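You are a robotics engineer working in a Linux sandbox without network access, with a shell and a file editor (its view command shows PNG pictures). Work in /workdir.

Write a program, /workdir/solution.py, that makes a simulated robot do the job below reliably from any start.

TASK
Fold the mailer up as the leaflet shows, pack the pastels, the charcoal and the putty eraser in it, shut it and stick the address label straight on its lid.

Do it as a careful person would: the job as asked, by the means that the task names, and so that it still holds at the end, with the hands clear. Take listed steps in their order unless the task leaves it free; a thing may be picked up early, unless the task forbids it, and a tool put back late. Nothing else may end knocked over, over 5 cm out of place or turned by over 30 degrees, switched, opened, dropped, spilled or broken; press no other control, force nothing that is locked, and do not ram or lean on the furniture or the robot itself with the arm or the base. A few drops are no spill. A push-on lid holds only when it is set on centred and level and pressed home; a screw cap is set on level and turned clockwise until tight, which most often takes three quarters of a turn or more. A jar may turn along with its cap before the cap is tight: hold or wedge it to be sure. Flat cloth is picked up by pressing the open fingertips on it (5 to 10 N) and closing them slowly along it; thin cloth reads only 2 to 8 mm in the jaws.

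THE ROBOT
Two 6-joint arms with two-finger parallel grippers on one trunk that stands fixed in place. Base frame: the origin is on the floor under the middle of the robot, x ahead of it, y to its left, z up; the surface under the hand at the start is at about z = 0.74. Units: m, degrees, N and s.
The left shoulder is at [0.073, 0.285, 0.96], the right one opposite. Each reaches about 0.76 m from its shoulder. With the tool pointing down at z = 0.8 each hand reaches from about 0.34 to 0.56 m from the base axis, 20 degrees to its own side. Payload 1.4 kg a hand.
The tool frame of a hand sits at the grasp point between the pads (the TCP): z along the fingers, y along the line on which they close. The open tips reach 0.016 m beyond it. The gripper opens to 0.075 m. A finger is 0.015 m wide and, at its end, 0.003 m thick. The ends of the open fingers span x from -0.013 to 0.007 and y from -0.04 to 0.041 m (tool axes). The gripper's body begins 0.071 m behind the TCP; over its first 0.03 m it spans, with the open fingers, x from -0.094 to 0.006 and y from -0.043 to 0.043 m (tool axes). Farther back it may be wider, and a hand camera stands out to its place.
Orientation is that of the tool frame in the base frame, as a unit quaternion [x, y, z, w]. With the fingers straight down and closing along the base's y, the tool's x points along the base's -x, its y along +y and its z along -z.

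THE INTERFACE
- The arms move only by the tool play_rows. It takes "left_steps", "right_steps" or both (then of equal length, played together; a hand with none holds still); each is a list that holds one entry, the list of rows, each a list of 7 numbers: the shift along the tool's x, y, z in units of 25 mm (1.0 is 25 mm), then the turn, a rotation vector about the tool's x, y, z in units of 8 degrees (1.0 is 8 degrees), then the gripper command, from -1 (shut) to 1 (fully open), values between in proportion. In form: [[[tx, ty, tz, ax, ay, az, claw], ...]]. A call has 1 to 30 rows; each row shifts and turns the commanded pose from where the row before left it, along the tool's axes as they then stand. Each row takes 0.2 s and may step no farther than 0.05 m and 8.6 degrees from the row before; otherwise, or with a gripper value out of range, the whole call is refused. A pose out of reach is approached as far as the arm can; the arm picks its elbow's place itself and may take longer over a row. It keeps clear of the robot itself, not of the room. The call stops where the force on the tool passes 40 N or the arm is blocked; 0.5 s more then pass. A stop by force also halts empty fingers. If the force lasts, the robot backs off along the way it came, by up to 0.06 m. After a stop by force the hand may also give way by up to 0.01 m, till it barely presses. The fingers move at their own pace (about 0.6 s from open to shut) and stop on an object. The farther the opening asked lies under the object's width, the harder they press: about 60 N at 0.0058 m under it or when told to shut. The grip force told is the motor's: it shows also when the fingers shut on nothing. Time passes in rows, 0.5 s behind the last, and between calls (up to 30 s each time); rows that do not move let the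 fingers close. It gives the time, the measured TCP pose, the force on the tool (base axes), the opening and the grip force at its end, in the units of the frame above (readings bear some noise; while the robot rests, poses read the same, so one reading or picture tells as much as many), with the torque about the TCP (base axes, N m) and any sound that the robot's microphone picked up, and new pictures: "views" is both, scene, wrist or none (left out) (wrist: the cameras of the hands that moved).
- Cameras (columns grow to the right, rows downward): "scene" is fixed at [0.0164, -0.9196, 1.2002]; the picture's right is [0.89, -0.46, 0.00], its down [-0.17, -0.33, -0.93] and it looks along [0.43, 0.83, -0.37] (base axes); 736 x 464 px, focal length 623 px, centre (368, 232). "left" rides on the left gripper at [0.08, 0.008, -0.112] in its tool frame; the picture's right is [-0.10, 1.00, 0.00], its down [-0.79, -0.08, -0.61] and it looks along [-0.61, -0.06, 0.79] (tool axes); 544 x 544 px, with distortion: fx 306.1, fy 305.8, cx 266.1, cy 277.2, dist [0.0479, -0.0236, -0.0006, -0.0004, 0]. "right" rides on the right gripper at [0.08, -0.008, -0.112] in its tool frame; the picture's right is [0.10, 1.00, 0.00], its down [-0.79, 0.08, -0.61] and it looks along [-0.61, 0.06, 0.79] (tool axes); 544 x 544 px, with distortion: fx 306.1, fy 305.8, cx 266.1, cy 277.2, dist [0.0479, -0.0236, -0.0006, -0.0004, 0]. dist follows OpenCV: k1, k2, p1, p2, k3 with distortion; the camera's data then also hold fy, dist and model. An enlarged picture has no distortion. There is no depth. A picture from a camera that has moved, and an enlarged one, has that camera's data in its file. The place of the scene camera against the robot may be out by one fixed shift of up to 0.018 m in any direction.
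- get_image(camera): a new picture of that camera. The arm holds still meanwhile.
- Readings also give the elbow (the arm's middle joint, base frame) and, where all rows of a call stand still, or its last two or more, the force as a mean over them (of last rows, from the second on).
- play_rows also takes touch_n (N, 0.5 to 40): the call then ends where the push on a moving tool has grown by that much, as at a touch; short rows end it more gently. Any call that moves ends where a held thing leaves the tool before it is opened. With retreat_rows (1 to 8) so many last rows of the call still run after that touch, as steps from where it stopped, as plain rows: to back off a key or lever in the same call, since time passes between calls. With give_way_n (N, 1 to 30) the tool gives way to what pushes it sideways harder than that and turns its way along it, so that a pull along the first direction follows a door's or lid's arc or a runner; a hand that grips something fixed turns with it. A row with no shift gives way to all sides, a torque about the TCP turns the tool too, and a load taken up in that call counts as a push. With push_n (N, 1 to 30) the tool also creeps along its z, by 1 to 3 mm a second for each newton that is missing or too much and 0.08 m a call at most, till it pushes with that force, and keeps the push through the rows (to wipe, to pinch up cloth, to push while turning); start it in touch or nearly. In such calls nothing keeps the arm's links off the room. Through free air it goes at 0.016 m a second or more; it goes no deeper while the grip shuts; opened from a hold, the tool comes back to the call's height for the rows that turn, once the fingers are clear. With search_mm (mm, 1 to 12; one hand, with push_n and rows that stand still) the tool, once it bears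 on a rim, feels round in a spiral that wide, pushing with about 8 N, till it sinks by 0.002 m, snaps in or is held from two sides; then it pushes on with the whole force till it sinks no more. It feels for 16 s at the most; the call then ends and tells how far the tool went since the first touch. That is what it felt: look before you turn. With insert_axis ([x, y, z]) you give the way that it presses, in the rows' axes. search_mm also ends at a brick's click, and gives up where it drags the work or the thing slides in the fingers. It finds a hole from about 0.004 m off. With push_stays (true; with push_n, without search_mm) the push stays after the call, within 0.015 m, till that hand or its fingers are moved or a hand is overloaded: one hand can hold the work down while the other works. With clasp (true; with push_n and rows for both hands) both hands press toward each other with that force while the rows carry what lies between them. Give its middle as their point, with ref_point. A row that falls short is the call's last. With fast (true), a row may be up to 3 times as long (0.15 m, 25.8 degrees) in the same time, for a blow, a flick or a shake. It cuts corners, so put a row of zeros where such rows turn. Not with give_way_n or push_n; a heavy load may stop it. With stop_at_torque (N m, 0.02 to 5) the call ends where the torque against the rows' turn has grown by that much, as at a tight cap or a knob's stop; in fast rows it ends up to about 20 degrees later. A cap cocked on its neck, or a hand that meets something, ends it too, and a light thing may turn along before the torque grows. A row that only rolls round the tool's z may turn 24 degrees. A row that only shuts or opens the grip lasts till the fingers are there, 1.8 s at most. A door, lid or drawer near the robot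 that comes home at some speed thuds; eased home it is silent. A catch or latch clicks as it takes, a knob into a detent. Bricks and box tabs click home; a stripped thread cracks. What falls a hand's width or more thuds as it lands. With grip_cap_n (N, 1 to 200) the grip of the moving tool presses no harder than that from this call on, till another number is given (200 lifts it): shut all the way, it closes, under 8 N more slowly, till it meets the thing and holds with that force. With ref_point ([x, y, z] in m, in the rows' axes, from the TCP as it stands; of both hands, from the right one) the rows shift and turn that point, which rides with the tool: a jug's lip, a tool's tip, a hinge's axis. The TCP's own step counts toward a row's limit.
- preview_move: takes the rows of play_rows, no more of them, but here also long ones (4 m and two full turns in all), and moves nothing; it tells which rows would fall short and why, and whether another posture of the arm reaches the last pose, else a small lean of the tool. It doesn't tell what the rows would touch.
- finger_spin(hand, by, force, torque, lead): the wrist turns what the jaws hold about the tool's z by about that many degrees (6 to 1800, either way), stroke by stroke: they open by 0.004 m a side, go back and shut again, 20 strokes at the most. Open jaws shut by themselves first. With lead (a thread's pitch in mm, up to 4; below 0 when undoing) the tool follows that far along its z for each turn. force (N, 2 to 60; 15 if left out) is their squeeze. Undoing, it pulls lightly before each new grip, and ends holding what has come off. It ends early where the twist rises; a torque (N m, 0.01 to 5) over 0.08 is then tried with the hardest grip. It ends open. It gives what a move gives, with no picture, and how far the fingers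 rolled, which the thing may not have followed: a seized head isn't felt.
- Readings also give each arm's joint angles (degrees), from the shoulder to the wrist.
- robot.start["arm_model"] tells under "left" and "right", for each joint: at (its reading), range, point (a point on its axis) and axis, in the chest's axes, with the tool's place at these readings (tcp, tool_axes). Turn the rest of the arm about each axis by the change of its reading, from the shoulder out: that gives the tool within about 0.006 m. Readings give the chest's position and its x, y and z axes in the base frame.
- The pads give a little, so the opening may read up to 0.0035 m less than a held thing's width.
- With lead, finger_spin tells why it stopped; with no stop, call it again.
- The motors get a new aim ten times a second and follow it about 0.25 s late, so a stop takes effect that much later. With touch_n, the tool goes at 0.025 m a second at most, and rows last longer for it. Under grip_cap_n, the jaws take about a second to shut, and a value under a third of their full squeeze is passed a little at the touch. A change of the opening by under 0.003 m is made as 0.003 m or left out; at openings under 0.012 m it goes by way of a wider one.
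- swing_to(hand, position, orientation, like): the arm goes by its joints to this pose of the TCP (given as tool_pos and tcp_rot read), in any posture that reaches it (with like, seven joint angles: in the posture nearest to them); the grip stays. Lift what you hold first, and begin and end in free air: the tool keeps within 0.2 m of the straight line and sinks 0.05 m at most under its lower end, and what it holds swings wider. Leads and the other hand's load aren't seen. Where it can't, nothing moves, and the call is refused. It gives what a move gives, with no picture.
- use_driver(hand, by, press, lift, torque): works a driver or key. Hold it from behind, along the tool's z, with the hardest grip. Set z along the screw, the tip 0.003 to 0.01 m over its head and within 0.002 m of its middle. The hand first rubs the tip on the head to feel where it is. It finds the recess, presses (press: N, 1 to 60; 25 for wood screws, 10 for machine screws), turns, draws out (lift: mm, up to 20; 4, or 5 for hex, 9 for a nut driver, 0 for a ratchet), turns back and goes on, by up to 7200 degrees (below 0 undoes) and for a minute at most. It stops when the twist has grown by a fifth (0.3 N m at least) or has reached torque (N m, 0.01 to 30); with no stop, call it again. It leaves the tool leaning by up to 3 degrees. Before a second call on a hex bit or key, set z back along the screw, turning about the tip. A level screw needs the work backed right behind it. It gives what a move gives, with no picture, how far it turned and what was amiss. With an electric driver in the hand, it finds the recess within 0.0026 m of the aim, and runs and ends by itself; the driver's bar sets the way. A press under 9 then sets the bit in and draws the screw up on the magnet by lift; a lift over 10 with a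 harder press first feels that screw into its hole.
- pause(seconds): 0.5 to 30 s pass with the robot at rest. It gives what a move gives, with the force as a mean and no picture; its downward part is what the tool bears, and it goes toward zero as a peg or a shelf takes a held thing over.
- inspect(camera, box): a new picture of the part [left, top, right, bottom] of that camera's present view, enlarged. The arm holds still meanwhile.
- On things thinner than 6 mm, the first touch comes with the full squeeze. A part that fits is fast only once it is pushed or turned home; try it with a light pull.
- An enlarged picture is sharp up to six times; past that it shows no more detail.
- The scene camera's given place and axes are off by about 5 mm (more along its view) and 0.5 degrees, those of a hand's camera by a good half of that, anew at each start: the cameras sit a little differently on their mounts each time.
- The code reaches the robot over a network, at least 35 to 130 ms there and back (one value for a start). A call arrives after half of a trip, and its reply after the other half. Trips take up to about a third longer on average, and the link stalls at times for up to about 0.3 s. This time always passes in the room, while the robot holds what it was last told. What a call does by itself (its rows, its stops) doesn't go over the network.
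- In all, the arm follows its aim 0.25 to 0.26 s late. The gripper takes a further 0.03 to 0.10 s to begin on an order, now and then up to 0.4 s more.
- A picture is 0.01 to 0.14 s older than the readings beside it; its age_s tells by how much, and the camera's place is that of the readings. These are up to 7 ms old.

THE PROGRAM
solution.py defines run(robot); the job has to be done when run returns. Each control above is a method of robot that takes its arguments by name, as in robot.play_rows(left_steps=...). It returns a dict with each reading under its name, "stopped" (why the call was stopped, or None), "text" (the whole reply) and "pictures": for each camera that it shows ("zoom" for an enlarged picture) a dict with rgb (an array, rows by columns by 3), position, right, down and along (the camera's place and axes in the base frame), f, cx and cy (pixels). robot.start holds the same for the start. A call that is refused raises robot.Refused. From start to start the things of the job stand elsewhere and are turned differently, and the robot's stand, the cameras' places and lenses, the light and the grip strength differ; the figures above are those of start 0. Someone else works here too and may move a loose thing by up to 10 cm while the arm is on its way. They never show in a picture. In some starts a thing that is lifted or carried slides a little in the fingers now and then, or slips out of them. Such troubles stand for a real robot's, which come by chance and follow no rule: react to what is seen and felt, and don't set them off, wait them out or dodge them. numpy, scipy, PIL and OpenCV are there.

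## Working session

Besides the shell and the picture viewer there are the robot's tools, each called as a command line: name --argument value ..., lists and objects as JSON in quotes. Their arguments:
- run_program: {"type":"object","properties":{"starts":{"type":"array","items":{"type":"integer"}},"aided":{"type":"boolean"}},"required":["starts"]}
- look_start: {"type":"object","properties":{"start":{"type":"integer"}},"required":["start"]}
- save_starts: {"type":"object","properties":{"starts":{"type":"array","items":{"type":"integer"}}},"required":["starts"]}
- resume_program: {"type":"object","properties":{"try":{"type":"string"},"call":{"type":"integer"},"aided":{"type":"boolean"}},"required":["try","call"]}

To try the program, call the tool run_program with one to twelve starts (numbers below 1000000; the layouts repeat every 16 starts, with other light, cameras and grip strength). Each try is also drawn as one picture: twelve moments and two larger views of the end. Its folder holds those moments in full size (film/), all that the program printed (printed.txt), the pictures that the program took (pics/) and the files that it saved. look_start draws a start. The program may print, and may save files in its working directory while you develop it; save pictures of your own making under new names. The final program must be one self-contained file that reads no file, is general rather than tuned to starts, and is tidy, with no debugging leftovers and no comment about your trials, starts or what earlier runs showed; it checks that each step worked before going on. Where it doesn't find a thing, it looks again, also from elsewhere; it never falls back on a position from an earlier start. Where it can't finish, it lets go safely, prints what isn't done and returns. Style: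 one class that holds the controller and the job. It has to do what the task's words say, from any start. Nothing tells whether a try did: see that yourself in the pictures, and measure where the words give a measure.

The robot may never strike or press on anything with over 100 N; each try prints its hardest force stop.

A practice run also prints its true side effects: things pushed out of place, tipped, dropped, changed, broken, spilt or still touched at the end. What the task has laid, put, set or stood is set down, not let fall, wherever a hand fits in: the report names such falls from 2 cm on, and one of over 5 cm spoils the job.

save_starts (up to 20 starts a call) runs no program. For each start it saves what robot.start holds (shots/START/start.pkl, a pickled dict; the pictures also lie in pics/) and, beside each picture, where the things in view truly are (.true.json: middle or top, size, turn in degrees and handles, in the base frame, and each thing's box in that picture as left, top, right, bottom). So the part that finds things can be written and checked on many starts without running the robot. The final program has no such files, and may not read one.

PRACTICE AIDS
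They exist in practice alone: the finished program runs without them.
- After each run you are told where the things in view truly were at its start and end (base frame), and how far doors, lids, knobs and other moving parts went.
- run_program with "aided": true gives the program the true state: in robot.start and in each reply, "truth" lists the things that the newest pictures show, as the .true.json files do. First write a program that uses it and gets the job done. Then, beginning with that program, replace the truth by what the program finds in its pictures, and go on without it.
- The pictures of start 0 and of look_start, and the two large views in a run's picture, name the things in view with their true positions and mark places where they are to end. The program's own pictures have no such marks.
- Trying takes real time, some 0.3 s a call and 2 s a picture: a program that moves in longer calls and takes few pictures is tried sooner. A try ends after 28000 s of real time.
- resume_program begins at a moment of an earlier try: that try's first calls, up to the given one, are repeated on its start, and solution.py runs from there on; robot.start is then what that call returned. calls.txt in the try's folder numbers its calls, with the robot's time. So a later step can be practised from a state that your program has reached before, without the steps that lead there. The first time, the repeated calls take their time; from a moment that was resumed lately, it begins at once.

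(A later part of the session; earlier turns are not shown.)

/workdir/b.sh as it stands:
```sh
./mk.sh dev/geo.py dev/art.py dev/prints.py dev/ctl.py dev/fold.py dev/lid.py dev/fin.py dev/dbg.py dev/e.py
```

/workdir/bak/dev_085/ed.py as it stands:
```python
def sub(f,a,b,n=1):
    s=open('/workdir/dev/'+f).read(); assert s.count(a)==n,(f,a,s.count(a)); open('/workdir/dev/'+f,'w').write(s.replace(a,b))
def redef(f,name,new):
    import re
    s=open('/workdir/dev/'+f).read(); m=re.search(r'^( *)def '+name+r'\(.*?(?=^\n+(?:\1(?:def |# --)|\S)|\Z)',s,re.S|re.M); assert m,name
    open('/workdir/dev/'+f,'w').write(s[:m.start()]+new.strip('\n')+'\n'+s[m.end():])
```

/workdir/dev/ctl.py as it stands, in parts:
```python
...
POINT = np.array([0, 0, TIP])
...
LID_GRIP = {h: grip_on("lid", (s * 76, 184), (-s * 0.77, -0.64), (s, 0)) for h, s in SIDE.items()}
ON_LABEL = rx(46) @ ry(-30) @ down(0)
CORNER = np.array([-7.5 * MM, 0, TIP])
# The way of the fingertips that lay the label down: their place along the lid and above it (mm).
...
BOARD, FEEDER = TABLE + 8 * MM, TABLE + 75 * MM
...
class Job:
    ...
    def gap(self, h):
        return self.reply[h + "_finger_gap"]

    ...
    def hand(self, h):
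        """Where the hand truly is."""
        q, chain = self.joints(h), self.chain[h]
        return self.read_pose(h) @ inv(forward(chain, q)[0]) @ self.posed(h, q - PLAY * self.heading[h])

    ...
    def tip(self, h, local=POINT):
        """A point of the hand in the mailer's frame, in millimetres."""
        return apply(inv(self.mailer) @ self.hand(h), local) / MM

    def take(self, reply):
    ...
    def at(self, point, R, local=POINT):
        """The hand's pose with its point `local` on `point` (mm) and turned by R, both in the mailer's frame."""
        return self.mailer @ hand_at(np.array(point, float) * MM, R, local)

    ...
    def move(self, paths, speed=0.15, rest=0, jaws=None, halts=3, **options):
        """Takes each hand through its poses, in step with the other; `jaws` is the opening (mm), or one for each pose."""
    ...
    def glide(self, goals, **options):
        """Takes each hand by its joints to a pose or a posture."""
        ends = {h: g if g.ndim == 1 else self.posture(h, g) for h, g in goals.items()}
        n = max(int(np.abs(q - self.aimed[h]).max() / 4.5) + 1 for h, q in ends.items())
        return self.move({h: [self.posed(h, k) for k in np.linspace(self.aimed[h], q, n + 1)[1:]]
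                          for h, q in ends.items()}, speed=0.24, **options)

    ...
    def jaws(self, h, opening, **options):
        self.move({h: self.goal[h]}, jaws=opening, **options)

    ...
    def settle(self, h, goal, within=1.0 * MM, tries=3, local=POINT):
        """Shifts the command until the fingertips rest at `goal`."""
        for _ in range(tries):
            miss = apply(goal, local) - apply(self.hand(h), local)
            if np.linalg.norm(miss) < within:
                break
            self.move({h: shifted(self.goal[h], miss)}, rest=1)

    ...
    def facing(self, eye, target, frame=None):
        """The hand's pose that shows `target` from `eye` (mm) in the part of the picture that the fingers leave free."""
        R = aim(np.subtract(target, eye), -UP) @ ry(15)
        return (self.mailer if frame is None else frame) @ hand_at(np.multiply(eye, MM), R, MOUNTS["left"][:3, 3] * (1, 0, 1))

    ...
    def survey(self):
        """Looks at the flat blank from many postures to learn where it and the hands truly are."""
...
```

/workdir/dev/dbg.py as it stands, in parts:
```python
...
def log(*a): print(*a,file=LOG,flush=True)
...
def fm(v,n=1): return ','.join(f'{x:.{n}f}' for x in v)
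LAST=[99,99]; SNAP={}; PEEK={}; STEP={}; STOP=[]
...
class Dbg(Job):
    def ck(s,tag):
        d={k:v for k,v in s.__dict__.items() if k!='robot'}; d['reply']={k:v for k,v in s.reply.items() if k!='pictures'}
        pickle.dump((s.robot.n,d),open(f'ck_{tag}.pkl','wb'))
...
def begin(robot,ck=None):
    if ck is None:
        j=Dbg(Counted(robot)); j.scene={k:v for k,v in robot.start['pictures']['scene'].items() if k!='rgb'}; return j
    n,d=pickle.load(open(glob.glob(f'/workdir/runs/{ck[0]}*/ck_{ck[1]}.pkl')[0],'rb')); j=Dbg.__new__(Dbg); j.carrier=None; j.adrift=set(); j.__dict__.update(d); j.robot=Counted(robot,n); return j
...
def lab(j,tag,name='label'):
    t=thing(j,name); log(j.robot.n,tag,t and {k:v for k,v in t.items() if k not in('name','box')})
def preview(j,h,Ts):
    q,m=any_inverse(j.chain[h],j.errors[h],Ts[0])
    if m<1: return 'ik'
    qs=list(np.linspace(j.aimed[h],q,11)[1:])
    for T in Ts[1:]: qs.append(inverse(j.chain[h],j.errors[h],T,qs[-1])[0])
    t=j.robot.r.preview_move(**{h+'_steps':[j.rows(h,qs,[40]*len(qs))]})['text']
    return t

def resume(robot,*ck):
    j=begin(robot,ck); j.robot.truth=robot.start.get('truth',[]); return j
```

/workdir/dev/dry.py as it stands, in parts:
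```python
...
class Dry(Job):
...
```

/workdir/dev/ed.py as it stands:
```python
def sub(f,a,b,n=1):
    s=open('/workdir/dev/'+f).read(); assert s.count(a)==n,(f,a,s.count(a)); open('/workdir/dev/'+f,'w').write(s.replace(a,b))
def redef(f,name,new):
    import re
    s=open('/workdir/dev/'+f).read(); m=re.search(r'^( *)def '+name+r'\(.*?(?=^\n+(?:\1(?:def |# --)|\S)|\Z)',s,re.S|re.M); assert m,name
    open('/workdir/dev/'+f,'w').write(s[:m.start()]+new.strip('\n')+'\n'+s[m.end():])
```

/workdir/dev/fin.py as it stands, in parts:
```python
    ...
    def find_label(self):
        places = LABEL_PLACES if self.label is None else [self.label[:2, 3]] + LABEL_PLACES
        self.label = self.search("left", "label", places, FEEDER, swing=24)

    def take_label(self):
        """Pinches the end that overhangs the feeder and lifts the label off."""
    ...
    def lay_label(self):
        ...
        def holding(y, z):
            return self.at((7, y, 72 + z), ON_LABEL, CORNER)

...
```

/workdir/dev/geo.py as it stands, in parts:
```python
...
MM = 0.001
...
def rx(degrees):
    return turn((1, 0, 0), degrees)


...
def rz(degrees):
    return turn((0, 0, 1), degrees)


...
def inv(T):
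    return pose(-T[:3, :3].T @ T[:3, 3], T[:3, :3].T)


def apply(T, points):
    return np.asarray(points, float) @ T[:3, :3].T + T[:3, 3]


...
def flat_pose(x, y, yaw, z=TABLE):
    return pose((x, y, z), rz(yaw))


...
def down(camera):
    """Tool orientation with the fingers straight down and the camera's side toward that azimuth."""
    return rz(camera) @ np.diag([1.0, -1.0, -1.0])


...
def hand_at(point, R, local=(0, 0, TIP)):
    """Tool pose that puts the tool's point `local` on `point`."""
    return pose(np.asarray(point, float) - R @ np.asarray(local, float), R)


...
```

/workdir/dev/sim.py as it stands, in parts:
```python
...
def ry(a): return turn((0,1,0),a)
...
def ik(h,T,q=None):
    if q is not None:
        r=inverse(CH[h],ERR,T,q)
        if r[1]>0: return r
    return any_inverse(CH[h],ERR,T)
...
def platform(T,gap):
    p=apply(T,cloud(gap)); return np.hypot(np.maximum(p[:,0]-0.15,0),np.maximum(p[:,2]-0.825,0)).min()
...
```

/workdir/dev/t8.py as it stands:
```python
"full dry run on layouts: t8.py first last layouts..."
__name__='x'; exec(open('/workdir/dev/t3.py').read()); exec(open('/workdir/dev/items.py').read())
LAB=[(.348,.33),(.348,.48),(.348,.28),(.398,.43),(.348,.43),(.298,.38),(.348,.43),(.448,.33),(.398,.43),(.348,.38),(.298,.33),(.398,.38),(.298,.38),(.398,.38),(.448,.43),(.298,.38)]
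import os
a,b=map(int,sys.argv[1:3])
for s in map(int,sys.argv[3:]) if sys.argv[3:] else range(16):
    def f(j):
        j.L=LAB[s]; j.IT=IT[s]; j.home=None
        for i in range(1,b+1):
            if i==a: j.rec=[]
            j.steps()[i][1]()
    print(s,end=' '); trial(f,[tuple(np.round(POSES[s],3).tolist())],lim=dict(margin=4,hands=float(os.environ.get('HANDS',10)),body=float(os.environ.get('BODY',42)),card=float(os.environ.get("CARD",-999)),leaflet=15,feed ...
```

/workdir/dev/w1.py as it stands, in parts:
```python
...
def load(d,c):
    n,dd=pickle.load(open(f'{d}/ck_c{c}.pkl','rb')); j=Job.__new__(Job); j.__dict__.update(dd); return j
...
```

```bash
cd /workdir && python3 - <<'EOF'
import pickle,re
o=pickle.load(open('runs/090_start9/pv.pkl','rb'))
def f(t):
    if t=='ik': return 'ik'
    if 'short' not in t: return '.'
    m=re.findall(r'short by ([\d.]+) m',t)
    return ('B' if 'meet' in t else 's')+(str(int(float(m[-1])*1000)) if m else '')
for y in (.33,.38):
  for r in (-30,-42):
    print('y',y,'lean',r)
    for p in (30,34,38,42,46):
        print('  ',p,' '.join('%9s'%(f(o[(x,y),p,r,-44,40])+'/'+f(o[(x,y),p,r,-40,3])) for x in (.28,.29,.30,.31,.32,.33)))
EOF
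grep -h "SIGHT label" runs/085*/log.txt runs/079*/log.txt| awk '$1<40' 
```

```text
y 0.33 lean -30
   30     ./B12      ./B5       ./.       ./.       ./.       ./.
   34      ./B5      ./B8       ./.       ./.       ./.       ./.
   38     B4/B8     ./B10       ./.       ./.       ./.       ./.
   42    B4/B10     ./B12      ./B3       ./.       ./.       ./.
   46    B8/B11     B8/B3      ./B4       ./.       ./.       ./.
y 0.33 lean -42
   30     ./B10      ./B3       ./.       ./.       ./.       ./.
   34    B2/B11      ./B4       ./.       ./.       ./.       ./.
   38     B4/B4      ./B5       ./.       ./.       ./.       ./.
   42     B5/B5     B2/B6       ./.       ./.       ./.       ./.
   46     B3/B5     B3/B6       ./.       ./.       ./.       ./.
y 0.38 lean -30
   30     ./B11      ./B5       ./.       ./.       ./.       ./.
   34      ./B4      ./B8       ./.       ./.       ./.       ./.
   38      ./B6      ./B9       ./.       ./.       ./.       ./.
   42     B4/B6     ./B10      ./B3       ./.       ./.       ./.
   46     B7/B6    B4/B10      ./B4       ./.       ./.       ./.
y 0.38 lean -42
   30      ./B7       ./.       ./.       ./.       ./.       ./.
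   34      ./B7       ./.       ./.       ./.       ./.       ./.
   38     B3/B7      ./B3       ./.       ./.       ./.       ./.
   42     B5/B7     B3/B4       ./.       ./.       ./.       ./.
   46     B7/B8     B4/B4       ./.       ./.       ./.       ./.
28 SIGHT label 0.85 348,330,-90 true 348,330,815,-90,0
28 SIGHT label 0.56 345,482,-90 true 348,480,815,-90,0
30 SIGHT label 0.89 336,481,-90 true 348,480,815,-90,0
28 SIGHT label 0.35 400,301,-84 true 298,330,815,-90,0
30 SIGHT label 0.90 294,331,-92 true 298,330,815,-90,0
28 SIGHT label 0.92 405,374,-90 true 398,380,815,-90,0
28 SIGHT label 0.38 340,259,-96 true 298,380,815,-90,0
30 SIGHT label 0.88 289,377,-90 true 298,380,815,-90,0
28 SIGHT label 0.34 398,426,-68 true 298,380,815,-90,0
30 SIGHT label 0.89 286,380,-90 true 298,380,815,-90,0
28 SIGHT label 0.90 361,273,-90 true 348,280,815,-90,0
28 SIGHT label 0.79 340,427,-90 true 348,430,815,-90,0
28 SIGHT label 0.47 411,424,-67 true 298,380,815,-90,0
30 SIGHT label 0.85 302,376,-92 true 298,380,815,-90,0
28 SIGHT label 0.78 343,432,-89 true 348,430,815,-90,0
28 SIGHT label 0.86 412,428,-91 true 398,430,815,-90,0
28 SIGHT label 0.88 341,380,-90 true 348,380,815,-90,0
28 SIGHT label 0.85 348,330,-91 true 348,330,815,-90,0
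28 SIGHT label 0.58 345,481,-90 true 348,480,815,-90,0
30 SIGHT label 0.88 336,482,-90 true 348,480,815,-90,0
28 SIGHT label 0.35 400,301,-84 true 298,330,815,-90,0
30 SIGHT label 0.91 293,331,-92 true 298,330,815,-90,0
28 SIGHT label 0.92 406,379,-90 true 398,380,815,-90,0
28 SIGHT label 0.73 444,438,-90 true 448,430,815,-90,0
28 SIGHT label 0.88 397,436,-90 true 398,430,815,-90,0
28 SIGHT label 0.47 411,424,-67 true 298,380,815,-90,0
30 SIGHT label 0.85 302,376,-92 true 298,380,815,-90,0
28 SIGHT label 0.70 454,321,-90 true 448,330,815,-90,0
```

```bash
cd /workdir && python3 - <<'EOF'
exec(open('dev/ed.py').read())
redef('fin.py','take_label','''    def take_label(self):
        """Pinches the end that overhangs the feeder and lifts the label off; near the robot's body, the hand turns
        away from that."""
        def by(y, z):
            away = np.interp(self.label[0, 3], (0.28, 0.325), (-16, 0))
            return self.label @ hand_at(np.array([-4, y, z]) * MM, rx(46) @ rz(away) @ rx(-46) @ ON_LABEL, CORNER)

        self.find_label()
        self.glide({"left": by(-45, 70)}, jaws=62)
        self.move({"left": [by(-46, 22), by(-39, 3)]}, speed=0.06, rest=1)
        self.settle("left", by(-39, 3), within=1.5 * MM, tries=2)
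        self.note("left", 'at label', CORNER)
        self.jaws("left", 40)
        self.set_down = "left", by(-38, 14)
        self.move({"left": [by(-39, 5), by(-38, 11)]}, jaws=[18, 0], speed=0.01, rest=3)
        self.note("left", 'label pinched', CORNER)
        self.move({"left": [by(-36, 35), by(-20, 80), by(-20, 125)]}, speed=0.05)
''')
EOF
cat > dev/e.py <<'EOF'
def exp(robot):
    j=begin(robot); j.survey(); j.ck('1')
    old=j.note
    def note(h,tag,local=POINT):
        j.take(j.robot.play_rows(right_steps=[[[0,0,0,0,0,0,j.opening['right']/37.5-1]]],views='both')); j.robot.get_image(camera='left')
        log(j.robot.n,tag,'tip in label',fm(apply(inv(j.label)@j.hand('left'),CORNER)*1000),'gap %.1f'%(j.gap('left')*1000)); lab(j,tag)
    Dbg.note=lambda s,*a: note(*a)
    j.take_label(); note('left','lifted')
    j.mailer=flat_pose(0.39,0.04,-102)
    j.glide({"right": j.facing((200, 20, 260), (13, 10, 85))}, jaws=75, rest=2)
    j.glide({"left": j.at((7,-25,72+125),ON_LABEL,CORNER)}); j.move({"left": j.at((7,-25,72+92),ON_LABEL,CORNER)},speed=0.06,rest=3)
    j.robot.get_image(camera='right'); note('left','hanging'); log('tip',fm(j.tip('left',CORNER)))
EOF
./b.sh; python3 dev/t8.py 16 16 5 10 0 2 1 14
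```

```text
built
5 (0.252, 0.032, -71.665)
   body 19 take_label:1213<stick_label l
   body 30 jaws:292<take_label<stick_label l
   body 37 take_label:1218<stick_label l
   feeder 6 take_label:1218<stick_label l
10 (0.3, 0.011, -94.736)
   body 19 take_label:1213<stick_label l
   body 30 jaws:292<take_label<stick_label l
   body 37 take_label:1218<stick_label l
   feeder 6 take_label:1218<stick_label l
0 (0.307, -0.049, -68.116)
   feeder 7 take_label:1218<stick_label l
2 (0.336, -0.048, -61.728)
   feeder 7 take_label:1218<stick_label l
1 (0.401, 0.117, -87.878)
   feeder 7 take_label:1218<stick_label l
14 (0.439, 0.079, -70.661)
   feeder 7 take_label:1218<stick_label l
```

```bash
cd /workdir && sed -n 1,72p dev/dry.py | cut -c1-260; grep -n "def hand_hulls" -A22 dev/geo.py
```

```text
"offline dry run: reach + clearances. usage: from dry import *"
exec(open('/workdir/dev/sim.py').read())
import sys
def log(*a): pass
exec(''.join(open('/workdir/dev/'+f).read() for f in ('prints.py','ctl.py','fold.py','lid.py','fin.py')))
def require(*a): pass
def fit_label(*a): return np.eye(4)
class Dry(Job):
    def __init__(s,x0,y0,yaw=-90):
        s.real={h:np.eye(4) for h in HANDS}; Job.__init__(s,SimpleNamespace(start=_s)); s.home=s.mailer=flat_pose(x0,y0,yaw); s.gaps={h:0.075 for h in HANDS}; s.real={}; s.rec=[]; s.loaded={}
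        for h in HANDS: s.aimed[h]=PARKED.copy(); s.goal[h]=s.real[h]=s.posed(h,PARKED)
        s.reply=dict(s.reply,stopped=None,text='')
    def note(s,*a): pass
    say=starting=note
    def look(s,h): return None
    def can_reach(s,h,T): return ik(h,T)[1]>4
    def sight(s,h,name,near,**k):
        if name=='label': return flat_pose(*s.L,-90,FEEDER) if h=='left' else s.mailer if 'dabbed' in s.__dict__ else None
        return flat_pose(*s.IT[name],near[2,3])
    def dab(s,*a): s.dabbed=1; Job.dab(s,*a)
    def dwell(s,*a): pass
    def locate(s,*a,**k): return True
    def settle(s,*a,**k): pass
    def turning(s,paths,states,**o):
        for i,st in enumerate(states):
            s.angles.update(st); s.fine=False; s.move({h:p[i] for h,p in paths.items()},**{k:(v[i] if isinstance(v,list) else v) for k,v in o.items()}); s.fine=True
    def hand(s,h): return s.real[h]
    def gap(s,h): return s.gaps[h]
    def pressing(s,h,point,R,force,local=POINT,moment=(0,0,0)):
        T=Job.pressing(s,h,point,R,force,local,moment); s.loaded[id(T)]=(T,s.at(point,R,local)); return T
    def move(s,paths,speed=0.15,rest=0,jaws=None,**o):
        paths={h:[p] if isinstance(p,np.ndarray) else list(p) for h,p in paths.items()}; n=max(map(len,paths.values()))
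        f=sys._getframe(1); names=[]
        while f and f.f_code.co_name not in('<module>','trial'): names.append(f'{f.f_code.co_name}:{f.f_lineno}' if not names or names[-1].startswith(('glide','hover','turning')) else f.f_code.co_name); f=f.f_back
        tag='<'.join(k for k in names if not k.startswith(('glide','hover','turning','<')) and k!='f')
        for i in range(n):
            A=dict(s.real); G=dict(s.goal); B={}
            for h,p in paths.items():
                T=p[min(i,len(p)-1)]; B[h]=s.loaded[id(T)][1] if id(T) in s.loaded else s.real[h] if T is s.goal[h] else T; s.goal[h]=T
                if isinstance(jaws,list): jaws=jaws[-1]
                if jaws is not None: s.gaps[h]=(max(jaws,3) if o.get('grip_cap_n',200)==200 else jaws+14)*MM
            m=max(1,int(max(max(np.linalg.norm(untwist(inv(A[h])@B[h])[:3])/0.03,np.linalg.norm(untwist(inv(A[h])@B[h])[3:])/0.2) for h in B)+0.5))
            m=m if getattr(s,'fine',True) else 1
            for k in range(1,m+1):
                mg={}
                for h in B:
                    s.real[h]=blend(A[h],B[h],k/m); s.aimed[h],mg[h]=inverse(s.chain[h],s.errors[h],blend(G[h],s.goal[h],k/m),s.aimed[h])
                s.rec.append((tag,dict(s.real),dict(s.gaps),dict(s.aimed),mg,s.mailer,dict(s.angles)))
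        return True
def report(j,lim=dict(margin=6,hands=20,body=25,card=3,leaflet=15,feeder=12),skip={}):
    worst={}
    def put(k,tag,v,extra=''):
        if v<lim[k] and ((k,tag) not in worst or v<worst[k,tag][0]): worst[k,tag]=(v,extra)
    for tag,T,g,q,mg,M,ang in j.rec:
        held={}
        for h in mg:
            put('margin',tag,mg[h],h[0]+str(np.round(q[h]).astype(int))); put('body',tag,1000*platform(T[h],g[h]),h[0])
            if 'L' in j.__dict__:
                c=apply(T[h],cloud(g[h]))-(*j.L,TABLE)
                put('leaflet',tag,1000*np.maximum((0.185+0.53*c[:,2]-c[:,0])*0.88,np.maximum(c[:,1]+0.505,c[:,2]-0.265)).min(),h[0]); sc,sr=spheres(h,T[h],q[h]); sc=sc-(*j.L,TABLE); put('leaflet',tag,1000*(np.maximum((0.185+0.53*sc[:,2]-sc[:,0])*0.88,np.maximu
            for n,d in {} if lim['card']<-99 else to_panels(inv(M)@T[h],g[h],ang,q=q[h],h=h,M=M,skip=[n for n,P in panel_poses(ang).items() if P[2,2]>0.99 or any(k in tag and n.startswith(v) for k,v in skip.items())]).items():
                if n!='table' and not (d<0 and g[h]<0.004 and h in held.get(n[:5],())): put('card',tag,1000*d,h[0]+' '+n)
        if np.linalg.norm(T['left'][:3,3]-T['right'][:3,3])<0.33: put('hands',tag,1000*between(T['left'],g['left'],T['right'],g['right'],q['left'],q['right']))
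    for (k,tag),(v,e) in worst.items(): print(f'   {k} {v:.0f} {tag} {e}')
def trial(fn,places,**kw):
    for p in places:
        j=Dry(*p); print(p)
        try: fn(j)
        except Unfinished as e:
            import traceback; print('   FAIL',e,[f'{f.name}:{f.lineno}' for f in traceback.extract_tb(e.__traceback__)[2:-2]])
        report(j,**kw)
    return j
217:def hand_hulls(gap):
218-    return [(hull + (0, gap / 2, 0)) * (1, s, 1) for hull in FINGER_HULLS for s in (1, -1)] + [PALM_HULL]
219-
220-
221-def finger_ribs():
222-    """Points along the edges of the shut fingers' lower half."""
223-    ribs = [[(7, 2, 16), (7, 6, -13), (7, 16, -42)], [(-7.5, 2, 16), (-20, 5, -13), (-48, 12, -42)],
224-            [(-7.5, 0, 16), (-27, 0, -13), (-52, 0, -42)]]
225-    points = np.vstack([np.linspace(a, b, 20) for rib in ribs for a, b in zip(rib, rib[1:])])
226-    return np.vstack([points, points * (1, -1, 1)]) * MM - (0, 0, TIP)
227-
228-
229-RIBS = finger_ribs()
230-
231-
232-def finger_edges(gap):
233-    """Points on the fingers' outline as the hand's camera sees it, with tangents and outward directions."""
234-    runs = [((7, 2.15, 8), (7, 4.95, -8), (0, 1, 0), 6), ((7, 8.15, -20), (7, 20.6, -50), (0, 1, 0), 6),
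235-            ((4.3, 0.9, 15.5), (4.3, 1.1, 15.5), (0, 0, 1), 3)]
236-    if gap > 0.05:
237-        runs.append(((-12.9, 0, 8), (-35.2, 0, -25), (-1, 0, 0), 6))
238-    rows = [np.array([(a + u * np.subtract(b, a)) * MM + (0, gap / 2, 0), unit(np.subtract(b, a)), out]) * (1, s, 1)
239-            for s in (1, -1) for a, b, out, n in runs for u in np.linspace(0, 1, n)]
```

```bash
cd /workdir && cat > dev/t10.py <<'EOF'
exec(open('/workdir/dev/dry.py').read())
j=Dry(0.39,0.04)
for L in ((.284,.33),(.284,.38)):
  lab=flat_pose(*L,-90,FEEDER)
  for p in (46,38):
    for r in (-15,-30,-42):
      out=[]
      for a in (0,-10,-16,-22):
        R=rx(p)@rz(a)@ry(r)@down(0); c=[];m=[]
        for y,z,g in ((-47,14,50),(-37,6,50)):
            T=lab@hand_at(np.array([-4,y,z])*MM,R,CORNER); c.append(1000*platform(T,g*MM)); m.append(ik('left',T)[1])
        out.append('%3.0f/%3.0f m%3.0f'%(*c,min(m)))
      print(L,p,r,' | '.join(out))
print('calibration vs previews (gap 40 / 75)')
for x,p,r in ((.29,30,-30),(.30,30,-30),(.30,38,-30),(.30,42,-30),(.30,46,-30),(.31,46,-30),(.29,34,-42),(.29,38,-42),(.30,46,-42)):
    T=flat_pose(x,.38,-90,FEEDER)@hand_at(np.array([-4,-40,3])*MM,rx(p)@ry(r)@down(0),CORNER); print(x,p,r,'%.0f %.0f'%(1000*platform(T,.04),1000*platform(T,.075)))
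EOF
python3 dev/t10.py; grep -n "def platform" -A6 dev/sim.py
```

```text
(0.284, 0.33) 46 -15  17/ 15 m  7 |  21/ 17 m  9 |  22/ 18 m  9 |  24/ 21 m 10
(0.284, 0.33) 46 -30  14/ 14 m 22 |  22/ 19 m 23 |  26/ 23 m 24 |  29/ 27 m 24
(0.284, 0.33) 46 -42  13/ 13 m 34 |  22/ 22 m 35 |  27/ 27 m 35 |  33/ 33 m 36
(0.284, 0.33) 38 -15  27/ 26 m 11 |  32/ 29 m 13 |  33/ 31 m 14 |  35/ 33 m 15
(0.284, 0.33) 38 -30  22/ 24 m 24 |  33/ 31 m 26 |  36/ 34 m 27 |  39/ 38 m 28
(0.284, 0.33) 38 -42  21/ 23 m 35 |  32/ 31 m 37 |  37/ 37 m 38 |  42/ 42 m 39
(0.284, 0.38) 46 -15  17/ 15 m 19 |  21/ 17 m 20 |  22/ 18 m 21 |  24/ 21 m 21
(0.284, 0.38) 46 -30  14/ 14 m 35 |  22/ 19 m 36 |  26/ 23 m 36 |  29/ 27 m 36
(0.284, 0.38) 46 -42  13/ 13 m 31 |  22/ 22 m 32 |  27/ 27 m 33 |  33/ 33 m 34
(0.284, 0.38) 38 -15  27/ 26 m 22 |  32/ 29 m 23 |  33/ 31 m 24 |  35/ 33 m 25
(0.284, 0.38) 38 -30  22/ 24 m 36 |  33/ 31 m 38 |  36/ 34 m 38 |  39/ 38 m 39
(0.284, 0.38) 38 -42  21/ 23 m 32 |  32/ 31 m 32 |  37/ 37 m 32 |  42/ 42 m 32
calibration vs previews (gap 40 / 75)
0.29 30 -30 39 21
0.3 30 -30 47 29
0.3 38 -30 36 19
0.3 42 -30 31 13
0.3 46 -30 25 7
0.31 46 -30 32 15
0.29 34 -42 33 16
0.29 38 -42 28 11
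0.3 46 -42 25 9
64:def platform(T,gap):
65-    p=apply(T,cloud(gap)); return np.hypot(np.maximum(p[:,0]-0.15,0),np.maximum(p[:,2]-0.825,0)).min()
66-def draw(items,angles,size=420,views=((0,90),(0,0),(90,0)),centre=(0,0.02,0.08),span=0.5):
67-    "items: (T in mailer frame,gap,colour). views: (azimuth, elevation) orthographic"
68-    ims=[]
69-    for az,el in views:
70-        R=rx(el-90)@rz(-az); im=np.full((size,size,3),255,'u1'); polys=[]
```

```bash
cd /workdir && cp dev/e.py dev/e_label.py && cat > dev/e.py <<'EOF'
def exp(robot):
    j=resume(robot,'085_start9','1'); LAST[:]=1,0
    out={}; j.jaws('left',50,rest=3)
    for L in [(x,y) for y in (.325,.375) for x in (.27,.28,.29)]:
        lab=flat_pose(*L,-90,FEEDER)
        for p in (38,46):
          for r in (-30,-42,-54):
           for a in (0,-12,-22):
            R=rx(p)@rz(a)@ry(r)@down(0)
            for y,z in ((-47,14),(-38,4)):
                out[L,p,r,a,y,z]=preview(j,'left',[lab@hand_at(np.array([-4,y,z])*MM,R,CORNER)])
    pickle.dump(out,open('pv.pkl','wb'))
EOF
./b.sh
```

```text
built
```

resume_program --try "085_start9" --call 26 --aided true

```text
start 9: the program ran to its end; ended at 80 s after 217 calls; force stops 0; side effects: none; picture: runs/091_start9/film.png
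truly, at the start (base frame, m): mailer middle [0.294, 0.007, 0.741], turned -96.0 degrees; pastels middle [0.463, -0.331, 0.757], turned -86.0 degrees; mailer inside top [0.298, 0.006, 0.743], turned -96.0 degrees; charcoal middle [0.388, -0.332, 0.756], turned -92.0 degrees; putty eraser middle [0.325, -0.344, 0.756], turned -81.0 degrees; label middle [0.348, 0.38, 0.815], turned -90.0 degrees; picking board middle [0.398, -0.332, 0.744], turned -89.0 degrees; mailer front wall middle [0.2, 0.016, 0.741], turned to -0.0 degrees (shut 90.0, open 0.0); mailer left outer wall middle [0.307, 0.14, 0.741], turned to -0.0 degrees (shut 90.0, open 0.0); mailer left front ear middle [0.213, 0.137, 0.741], turned to -0.0 degrees (shut 90.0, open 0.0); mailer left wall top middle [0.311, 0.179, 0.741], turned to 0.0 degrees (shut 90.0, open 0.0); mailer right inner wall middle [0.272, -0.203, 0.741], turned to 0.0 degrees (shut 90.0, open 0.0); mailer back wall middle [0.388, -0.003, 0.741], turned to -0.0 degrees (shut 90.0, open 0.0); mailer left back ear middle [0.398, 0.118, 0.741], turned to 0.0 degrees (shut 90.0, open 0.0); mailer right wall top middle [0.276, -0.165, 0.741], turned to 0.0 degrees (shut 90.0, open 0.0); mailer left inner wall middle [0.315, 0.217, 0.741], turned to 0.0 degrees (shut 90.0, open 0.0)
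truly, at the end (base frame, m): mailer middle [0.294, 0.007, 0.741], turned -96.0 degrees; pastels middle [0.463, -0.331, 0.757], turned -86.0 degrees; mailer inside top [0.298, 0.006, 0.743], turned -96.0 degrees; charcoal middle [0.388, -0.332, 0.756], turned -92.0 degrees; putty eraser middle [0.325, -0.344, 0.756], turned -81.0 degrees; label middle [0.348, 0.38, 0.815], turned -90.0 degrees; label feeder middle [0.374, 0.38, 0.777], turned -90.0 degrees; picking board middle [0.398, -0.332, 0.744], turned -89.0 degrees; mailer left inner wall middle [0.315, 0.217, 0.741], turned to 0.0 degrees (shut 90.0, open 0.0); mailer right inner wall middle [0.272, -0.203, 0.741], turned to 0.0 degrees (shut 90.0, open 0.0); mailer left wall top middle [0.311, 0.179, 0.741], turned to 0.0 degrees (shut 90.0, open 0.0); mailer right wall top middle [0.276, -0.165, 0.741], turned to 0.0 degrees (shut 90.0, open 0.0); mailer left outer wall middle [0.307, 0.14, 0.741], turned to -0.0 degrees (shut 90.0, open 0.0); mailer right outer wall middle [0.28, -0.127, 0.741], turned to -0.0 degrees (shut 90.0, open 0.0); mailer left front ear middle [0.213, 0.137, 0.741], turned to -0.0 degrees (shut 90.0, open 0.0); folded orange t-shirt middle [0.372, 0.585, 0.771], turned -89.0 degrees
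truly, parts that move: mailer front wall turns from 90 (shut) to 0 (open) degrees: -0 at the start, -0 to -0 on the way, -0 at the end; mailer left outer wall turns from 90 (shut) to 0 (open) degrees: -0 at the start, -0 to -0 on the way, -0 at the end; mailer left front ear turns from 90 (shut) to 0 (open) degrees: -0 at the start, -0 to -0 on the way, -0 at the end; mailer left wall top turns from 90 (shut) to 0 (open) degrees: 0 at the start, 0 to 0 on the way, 0 at the end; mailer right inner wall turns from 90 (shut) to 0 (open) degrees: 0 at the start, 0 to 0 on the way, 0 at the end; mailer back wall turns from 90 (shut) to 0 (open) degrees: -0 at the start, -0 to -0 on the way, -0 at the end; mailer left back ear turns from 90 (shut) to 0 (open) degrees: 0 at the start, 0 to 0 on the way, 0 at the end; mailer right wall top turns from 90 (shut) to 0 (open) degrees: 0 at the start, 0 to 0 on the way, 0 at the end
```

```bash
cd /workdir && python3 - <<'EOF'
import pickle,re
o=pickle.load(open('runs/091_start9/pv.pkl','rb'))
def f(t):
    if t=='ik': return 'ik'
    if 'short' not in t: return '.'
    m=re.findall(r'short by ([\d.]+) m',t)
    return ('B' if 'meet' in t else 's')+(str(int(float(m[-1])*1000)) if m else '')
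for y in (.325,.375):
  for r in (-30,-42,-54):
    for p in (38,46):
        print(y,r,p,' | '.join(' '.join('%7s'%(f(o[(x,y),p,r,a,-47,14])+'/'+f(o[(x,y),p,r,a,-38,4])) for x in (.27,.28,.29)) for a in (0,-12,-22)))
print(set(re.sub(r'[\d.]+','N',t)[-200:] for t in o.values()))
EOF
```

```text
0.325 -30 38  B10/B5  B11/B9    B4/. | B11/B12   B11/.     ./. | B10/B13  B13/B3    B4/.
0.325 -30 46  B5/B11 B11/B13   B4/B4 |  B4/B10 B11/B10    B4/. |  B4/B10 B11/B12    B4/.
0.325 -42 38  B6/B11   B8/B4    B3/. |   B9/B5     ./.     ./. |     ./.     ./.     ./.
0.325 -42 46  B11/B5   B5/B6    B5/. |   B4/B9    B7/.     ./. |    B8/.     ./.     ./.
0.325 -54 38   B4/B6    B5/.     ./. |    B5/.     ./.     ./. |     ./.     ./.     ./.
0.325 -54 46   B5/B6    B5/.     ./. |    B7/.     ./.     ./. |     ./.     ./.     ./.
0.375 -30 38   B4/B3   B8/B7    B4/. |  B10/B8    B5/.     ./. |   B5/B4     ./.     ./.
0.375 -30 46   B9/B7  B5/B10   B8/B3 |  B5/B10   B9/B6    B5/. |  B11/B8    B6/.     ./.
0.375 -42 38   B4/B8   B6/B4    B3/. |    B7/.     ./.     ./. |     ./.     ./.     ./.
0.375 -42 46   B5/B8   B7/B5    B4/. |   B8/B4    B3/.     ./. |    B3/.     ./.     ./.
0.375 -54 38   B7/B3     ./.     ./. |     ./.     ./.     ./. |     ./.     ./.     ./.
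0.375 -54 46   B7/B4    B3/.     ./. |     ./.     ./.     ./. |     ./.     ./.     ./.
{" N, N (row N: the arm would meet the robot's body; short by N m and N degrees; no clear posture reaches the last pose from here; it does with the tool turned by [N, N, -N] degrees about the base axes)", "ow N (row N: the arm would meet the robot's body; short by N m and N degrees; no clear posture reaches the last pose from here; it does with the tool turned by [-N, N, -N] degrees about the base axes)", "row N (row N: the arm would meet the robot's body; short by N m and N degrees; no clear posture reaches the last pose from here; it does with the tool turned by [N, N, -N] degrees about the base axes)", "left hand would fall short: row N, N, N (row N: the arm would meet the robot's body; short by N m and N degrees; no clear posture reaches the last pose from here)", "left hand would fall short: row N, N (row N: the arm would meet the robot's body; short by N m and N degrees; no clear posture reaches the last pose from here)", "N, N (row N: the arm would meet the robot's body; short by N m and N degrees; no clear posture reaches the last pose from here; it does with the tool turned by [-N, N, -N] degrees about the base axes)", "w N (row N: the arm would meet the robot's body; short by N m and N degrees; no clear posture reaches the last pose from here; it does with the tool turned by [-N, -N, -N] degrees about the base axes)", 'every row is in reach', ", N (row N: the arm would meet the robot's body; short by N m and N degrees; no clear posture reaches the last pose from here; it does with the tool turned by [-N, -N, -N] degrees about the base axes)"}
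```

```bash
cd /workdir && python3 - <<'EOF'
import json,glob,numpy as np
for s in range(16):
    th={}
    for f in glob.glob(f'shots/{s}/**/*.true.json',recursive=True)+glob.glob(f'runs/08[59]*_start{s}/pics/*.true.json'):
        d=json.load(open(f))
        for t in (d if isinstance(d,list) else d.get('things',[])): th[t['name']]=t
    print(s,'; '.join(f"{k} {t.get('centre')} {t.get('size')}" for k,t in th.items() if not k.startswith(('mailer','pastels','charc','putty','picking','label f'))))
EOF
ls runs/085_start9/pics | head -20
```

```text
0 label [0.348, 0.33, 0.815] [0.076, 0.114, 0.0]
1 label [0.348, 0.48, 0.815] [0.076, 0.114, 0.0]
2 label [0.348, 0.28, 0.815] [0.076, 0.114, 0.0]
3 label [0.398, 0.43, 0.815] [0.076, 0.114, 0.0]
4 label [0.348, 0.43, 0.815] [0.076, 0.114, 0.0]
5 label [0.298, 0.38, 0.815] [0.076, 0.114, 0.0]
6 label [0.348, 0.43, 0.815] [0.076, 0.114, 0.0]
7 label [0.448, 0.33, 0.815] [0.076, 0.114, 0.0]; folded orange t-shirt [0.481, 0.528, 0.75] [0.215, 0.244, 0.021]
8 label [0.398, 0.43, 0.815] [0.076, 0.114, 0.0]
9 label [0.348, 0.38, 0.815] [0.076, 0.114, 0.0]
10 label [0.298, 0.33, 0.815] [0.076, 0.114, 0.0]
11 label [0.398, 0.38, 0.815] [0.076, 0.114, 0.0]
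12 label [0.298, 0.38, 0.815] [0.076, 0.114, 0.0]
13 label [0.398, 0.38, 0.815] [0.076, 0.114, 0.0]
14 label [0.448, 0.43, 0.815] [0.076, 0.114, 0.0]
15 label [0.298, 0.38, 0.815] [0.076, 0.114, 0.0]
000_left.json
000_left.png
000_right.json
000_right.png
000_scene.json
000_scene.png
005_left.json
005_left.png
007_left.json
007_left.png
010_left.json
010_left.png
012_left.json
012_left.png
016_left.json
016_left.png
020_right.json
020_right.png
023_right.json
023_right.png
```

```bash
cd /workdir && ls shots/9 shots/9/pics; python3 - <<'EOF'
import json,glob,numpy as np,cv2,pickle
LAB=[(.348,.33),(.348,.48),(.348,.28),(.398,.43),(.348,.43),(.298,.38),(.348,.43),(.448,.33),(.398,.43),(.348,.38),(.298,.33),(.398,.38),(.298,.38),(.398,.38),(.448,.43),(.298,.38)]
ims=[]
for s in range(16):
    p=pickle.load(open(f'shots/{s}/start.pkl','rb'))['pictures']['scene']
    v=np.array([LAB[s][0],LAB[s][1]+0.1,0.8])-p['position']; z=v@p['along']; c=np.array([v@p['right'],v@p['down']])/z*p['f']+[p['cx'],p['cy']]
    im=cv2.getRectSubPix(np.ascontiguousarray(p['rgb']),(150,80),tuple(map(float,c))); im=cv2.resize(im,None,fx=2,fy=2,interpolation=cv2.INTER_CUBIC); cv2.putText(im,str(s),(4,16),0,0.6,(255,0,0),2); ims.append(im)
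cv2.imwrite('v/m.png',np.vstack([np.hstack(ims[i:i+4]) for i in range(0,16,4)])[...,::-1])
EOF
```

```text
shots/9:
pics
start.pkl

shots/9/pics:
000_left.json
000_left.png
000_left.true.json
000_right.json
000_right.png
000_right.true.json
000_scene.json
000_scene.png
000_scene.true.json
```

View /workdir/v/m.png

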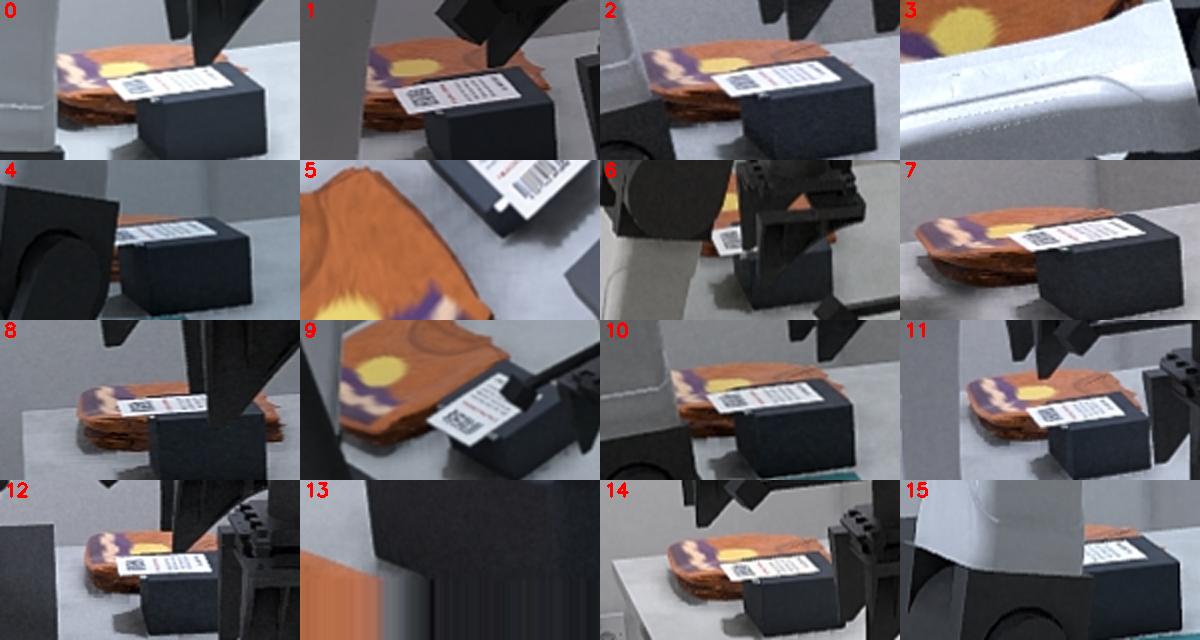

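```bash
cd /workdir && python3 - <<'EOF'
exec(open('dev/ed.py').read())
redef('fin.py','take_label','''    def on_label(self, taking=False):
        """How the left hand is turned on the label: where that lies near the robot's body, it leans away from this."""
        near = np.interp(self.label[0, 3], (0.295, 0.33), (1, 0))
        return rx(46 - 4 * near * taking) @ rz(-18 * near * taking) @ ry(-30 - 12 * near) @ down(0)

    def take_label(self):
        """Pinches the end that overhangs the feeder and lifts the label off."""
        def by(y, z):
            return self.label @ hand_at(np.array([-4, y, z]) * MM, self.on_label(taking=z < 75), CORNER)

        self.find_label()
        self.glide({"left": by(-46, 70)}, jaws=50)
        self.move({"left": [by(-48, 30), by(-48, 14), by(-38, 4)]}, speed=0.05, rest=1)
        self.settle("left", by(-39, 3), within=1.5 * MM, tries=2)
        self.note("left", 'at label', CORNER)
        self.jaws("left", 40)
        self.set_down = "left", by(-38, 14)
        self.move({"left": [by(-39, 5), by(-38, 11)]}, jaws=[18, 0], speed=0.01, rest=3)
        self.note("left", 'label pinched', CORNER)
        self.move({"left": [by(-36, 35), by(-20, 80), by(-20, 125)]}, speed=0.05)
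''')
sub('fin.py','return self.at((7, y, 72 + z), ON_LABEL, CORNER)','return self.at((7, y, 72 + z), self.on_label(), CORNER)')
sub('ctl.py','ON_LABEL = rx(46) @ ry(-30) @ down(0)\n','')
EOF
sed 's/ON_LABEL/j.on_label()/g' dev/e_label.py > dev/e.py; ./b.sh; CARD=14 python3 dev/t8.py 16 16 5 10 0
```

```text
built
5 (0.252, 0.032, -71.665)
   card 7 drag:457<slide_home<stick_label r lid
   card -0 drag:458<slide_home<stick_label r lid
   card -1 drag:467<slide_home<stick_label l topL
   card 5 lift_off:441<drag<slide_home<stick_label r lid
   body 39 take_label:1215<stick_label l
   feeder 7 take_label:1220<stick_label l
   card 5 lay_label:1237<stick_label l outerL
   card 12 dab:1250<dab<lay_label<stick_label r lid
   card -1 dab:1251<dab<lay_label<stick_label r lid
   card 3 jaws:291<lay_label<stick_label l outerL
   card 5 lift_off:441<lay_label<stick_label r lid
10 (0.3, 0.011, -94.736)
   card 7 drag:457<slide_home<stick_label l lid
   card -0 drag:458<slide_home<stick_label l lid
   card -0 drag:467<slide_home<stick_label l topL
   card 5 lift_off:441<drag<slide_home<stick_label l lid
   body 39 take_label:1215<stick_label l
   feeder 7 take_label:1220<stick_label l
   card 5 lay_label:1237<stick_label l outerL
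   card 12 dab:1250<dab<lay_label<stick_label r lid
   card -1 dab:1251<dab<lay_label<stick_label r lid
   card 3 jaws:291<lay_label<stick_label l outerL
   card 5 lift_off:441<lay_label<stick_label r lid
0 (0.307, -0.049, -68.116)
   card 7 drag:457<slide_home<stick_label l lid
   card -0 drag:458<slide_home<stick_label l lid
   card -0 drag:467<slide_home<stick_label l topL
   card 5 lift_off:441<drag<slide_home<stick_label l lid
   feeder 7 take_label:1220<stick_label l
   card 14 lay_label:1237<stick_label l lid
   card 12 dab:1250<dab<lay_label<stick_label r lid
   card -1 dab:1251<dab<lay_label<stick_label r lid
   card 9 jaws:291<lay_label<stick_label l lid
   card 5 lift_off:441<lay_label<stick_label r lid
```

```bash
cd /workdir && python3 - <<'EOF'
exec(open('dev/ed.py').read())
sub('fin.py','rx(46 - 4 * near * taking) @ rz(-18 * near * taking) @ ry(-30 - 12 * near)','rx(46 - 6 * near * taking) @ rz(-18 * near * taking) @ ry(-30 - 8 * near)')
sub('fin.py','(0.295, 0.33), (1, 0)','(0.29, 0.335), (1, 0)')
EOF
./b.sh; CARD=14 python3 dev/t8.py 16 16 10 | grep _label
```

```text
built
   card 7 drag:457<slide_home<stick_label l lid
   card -0 drag:458<slide_home<stick_label l lid
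   card -0 drag:467<slide_home<stick_label l topL
   card 5 lift_off:441<drag<slide_home<stick_label l lid
   body 39 take_label:1215<stick_label l
   feeder 6 take_label:1220<stick_label l
   card 12 lay_label:1237<stick_label l outerL
   card 12 dab:1250<dab<lay_label<stick_label r lid
   card -1 dab:1251<dab<lay_label<stick_label r lid
   card 9 jaws:291<lay_label<stick_label l outerL
   card 5 lift_off:441<lay_label<stick_label r lid
```

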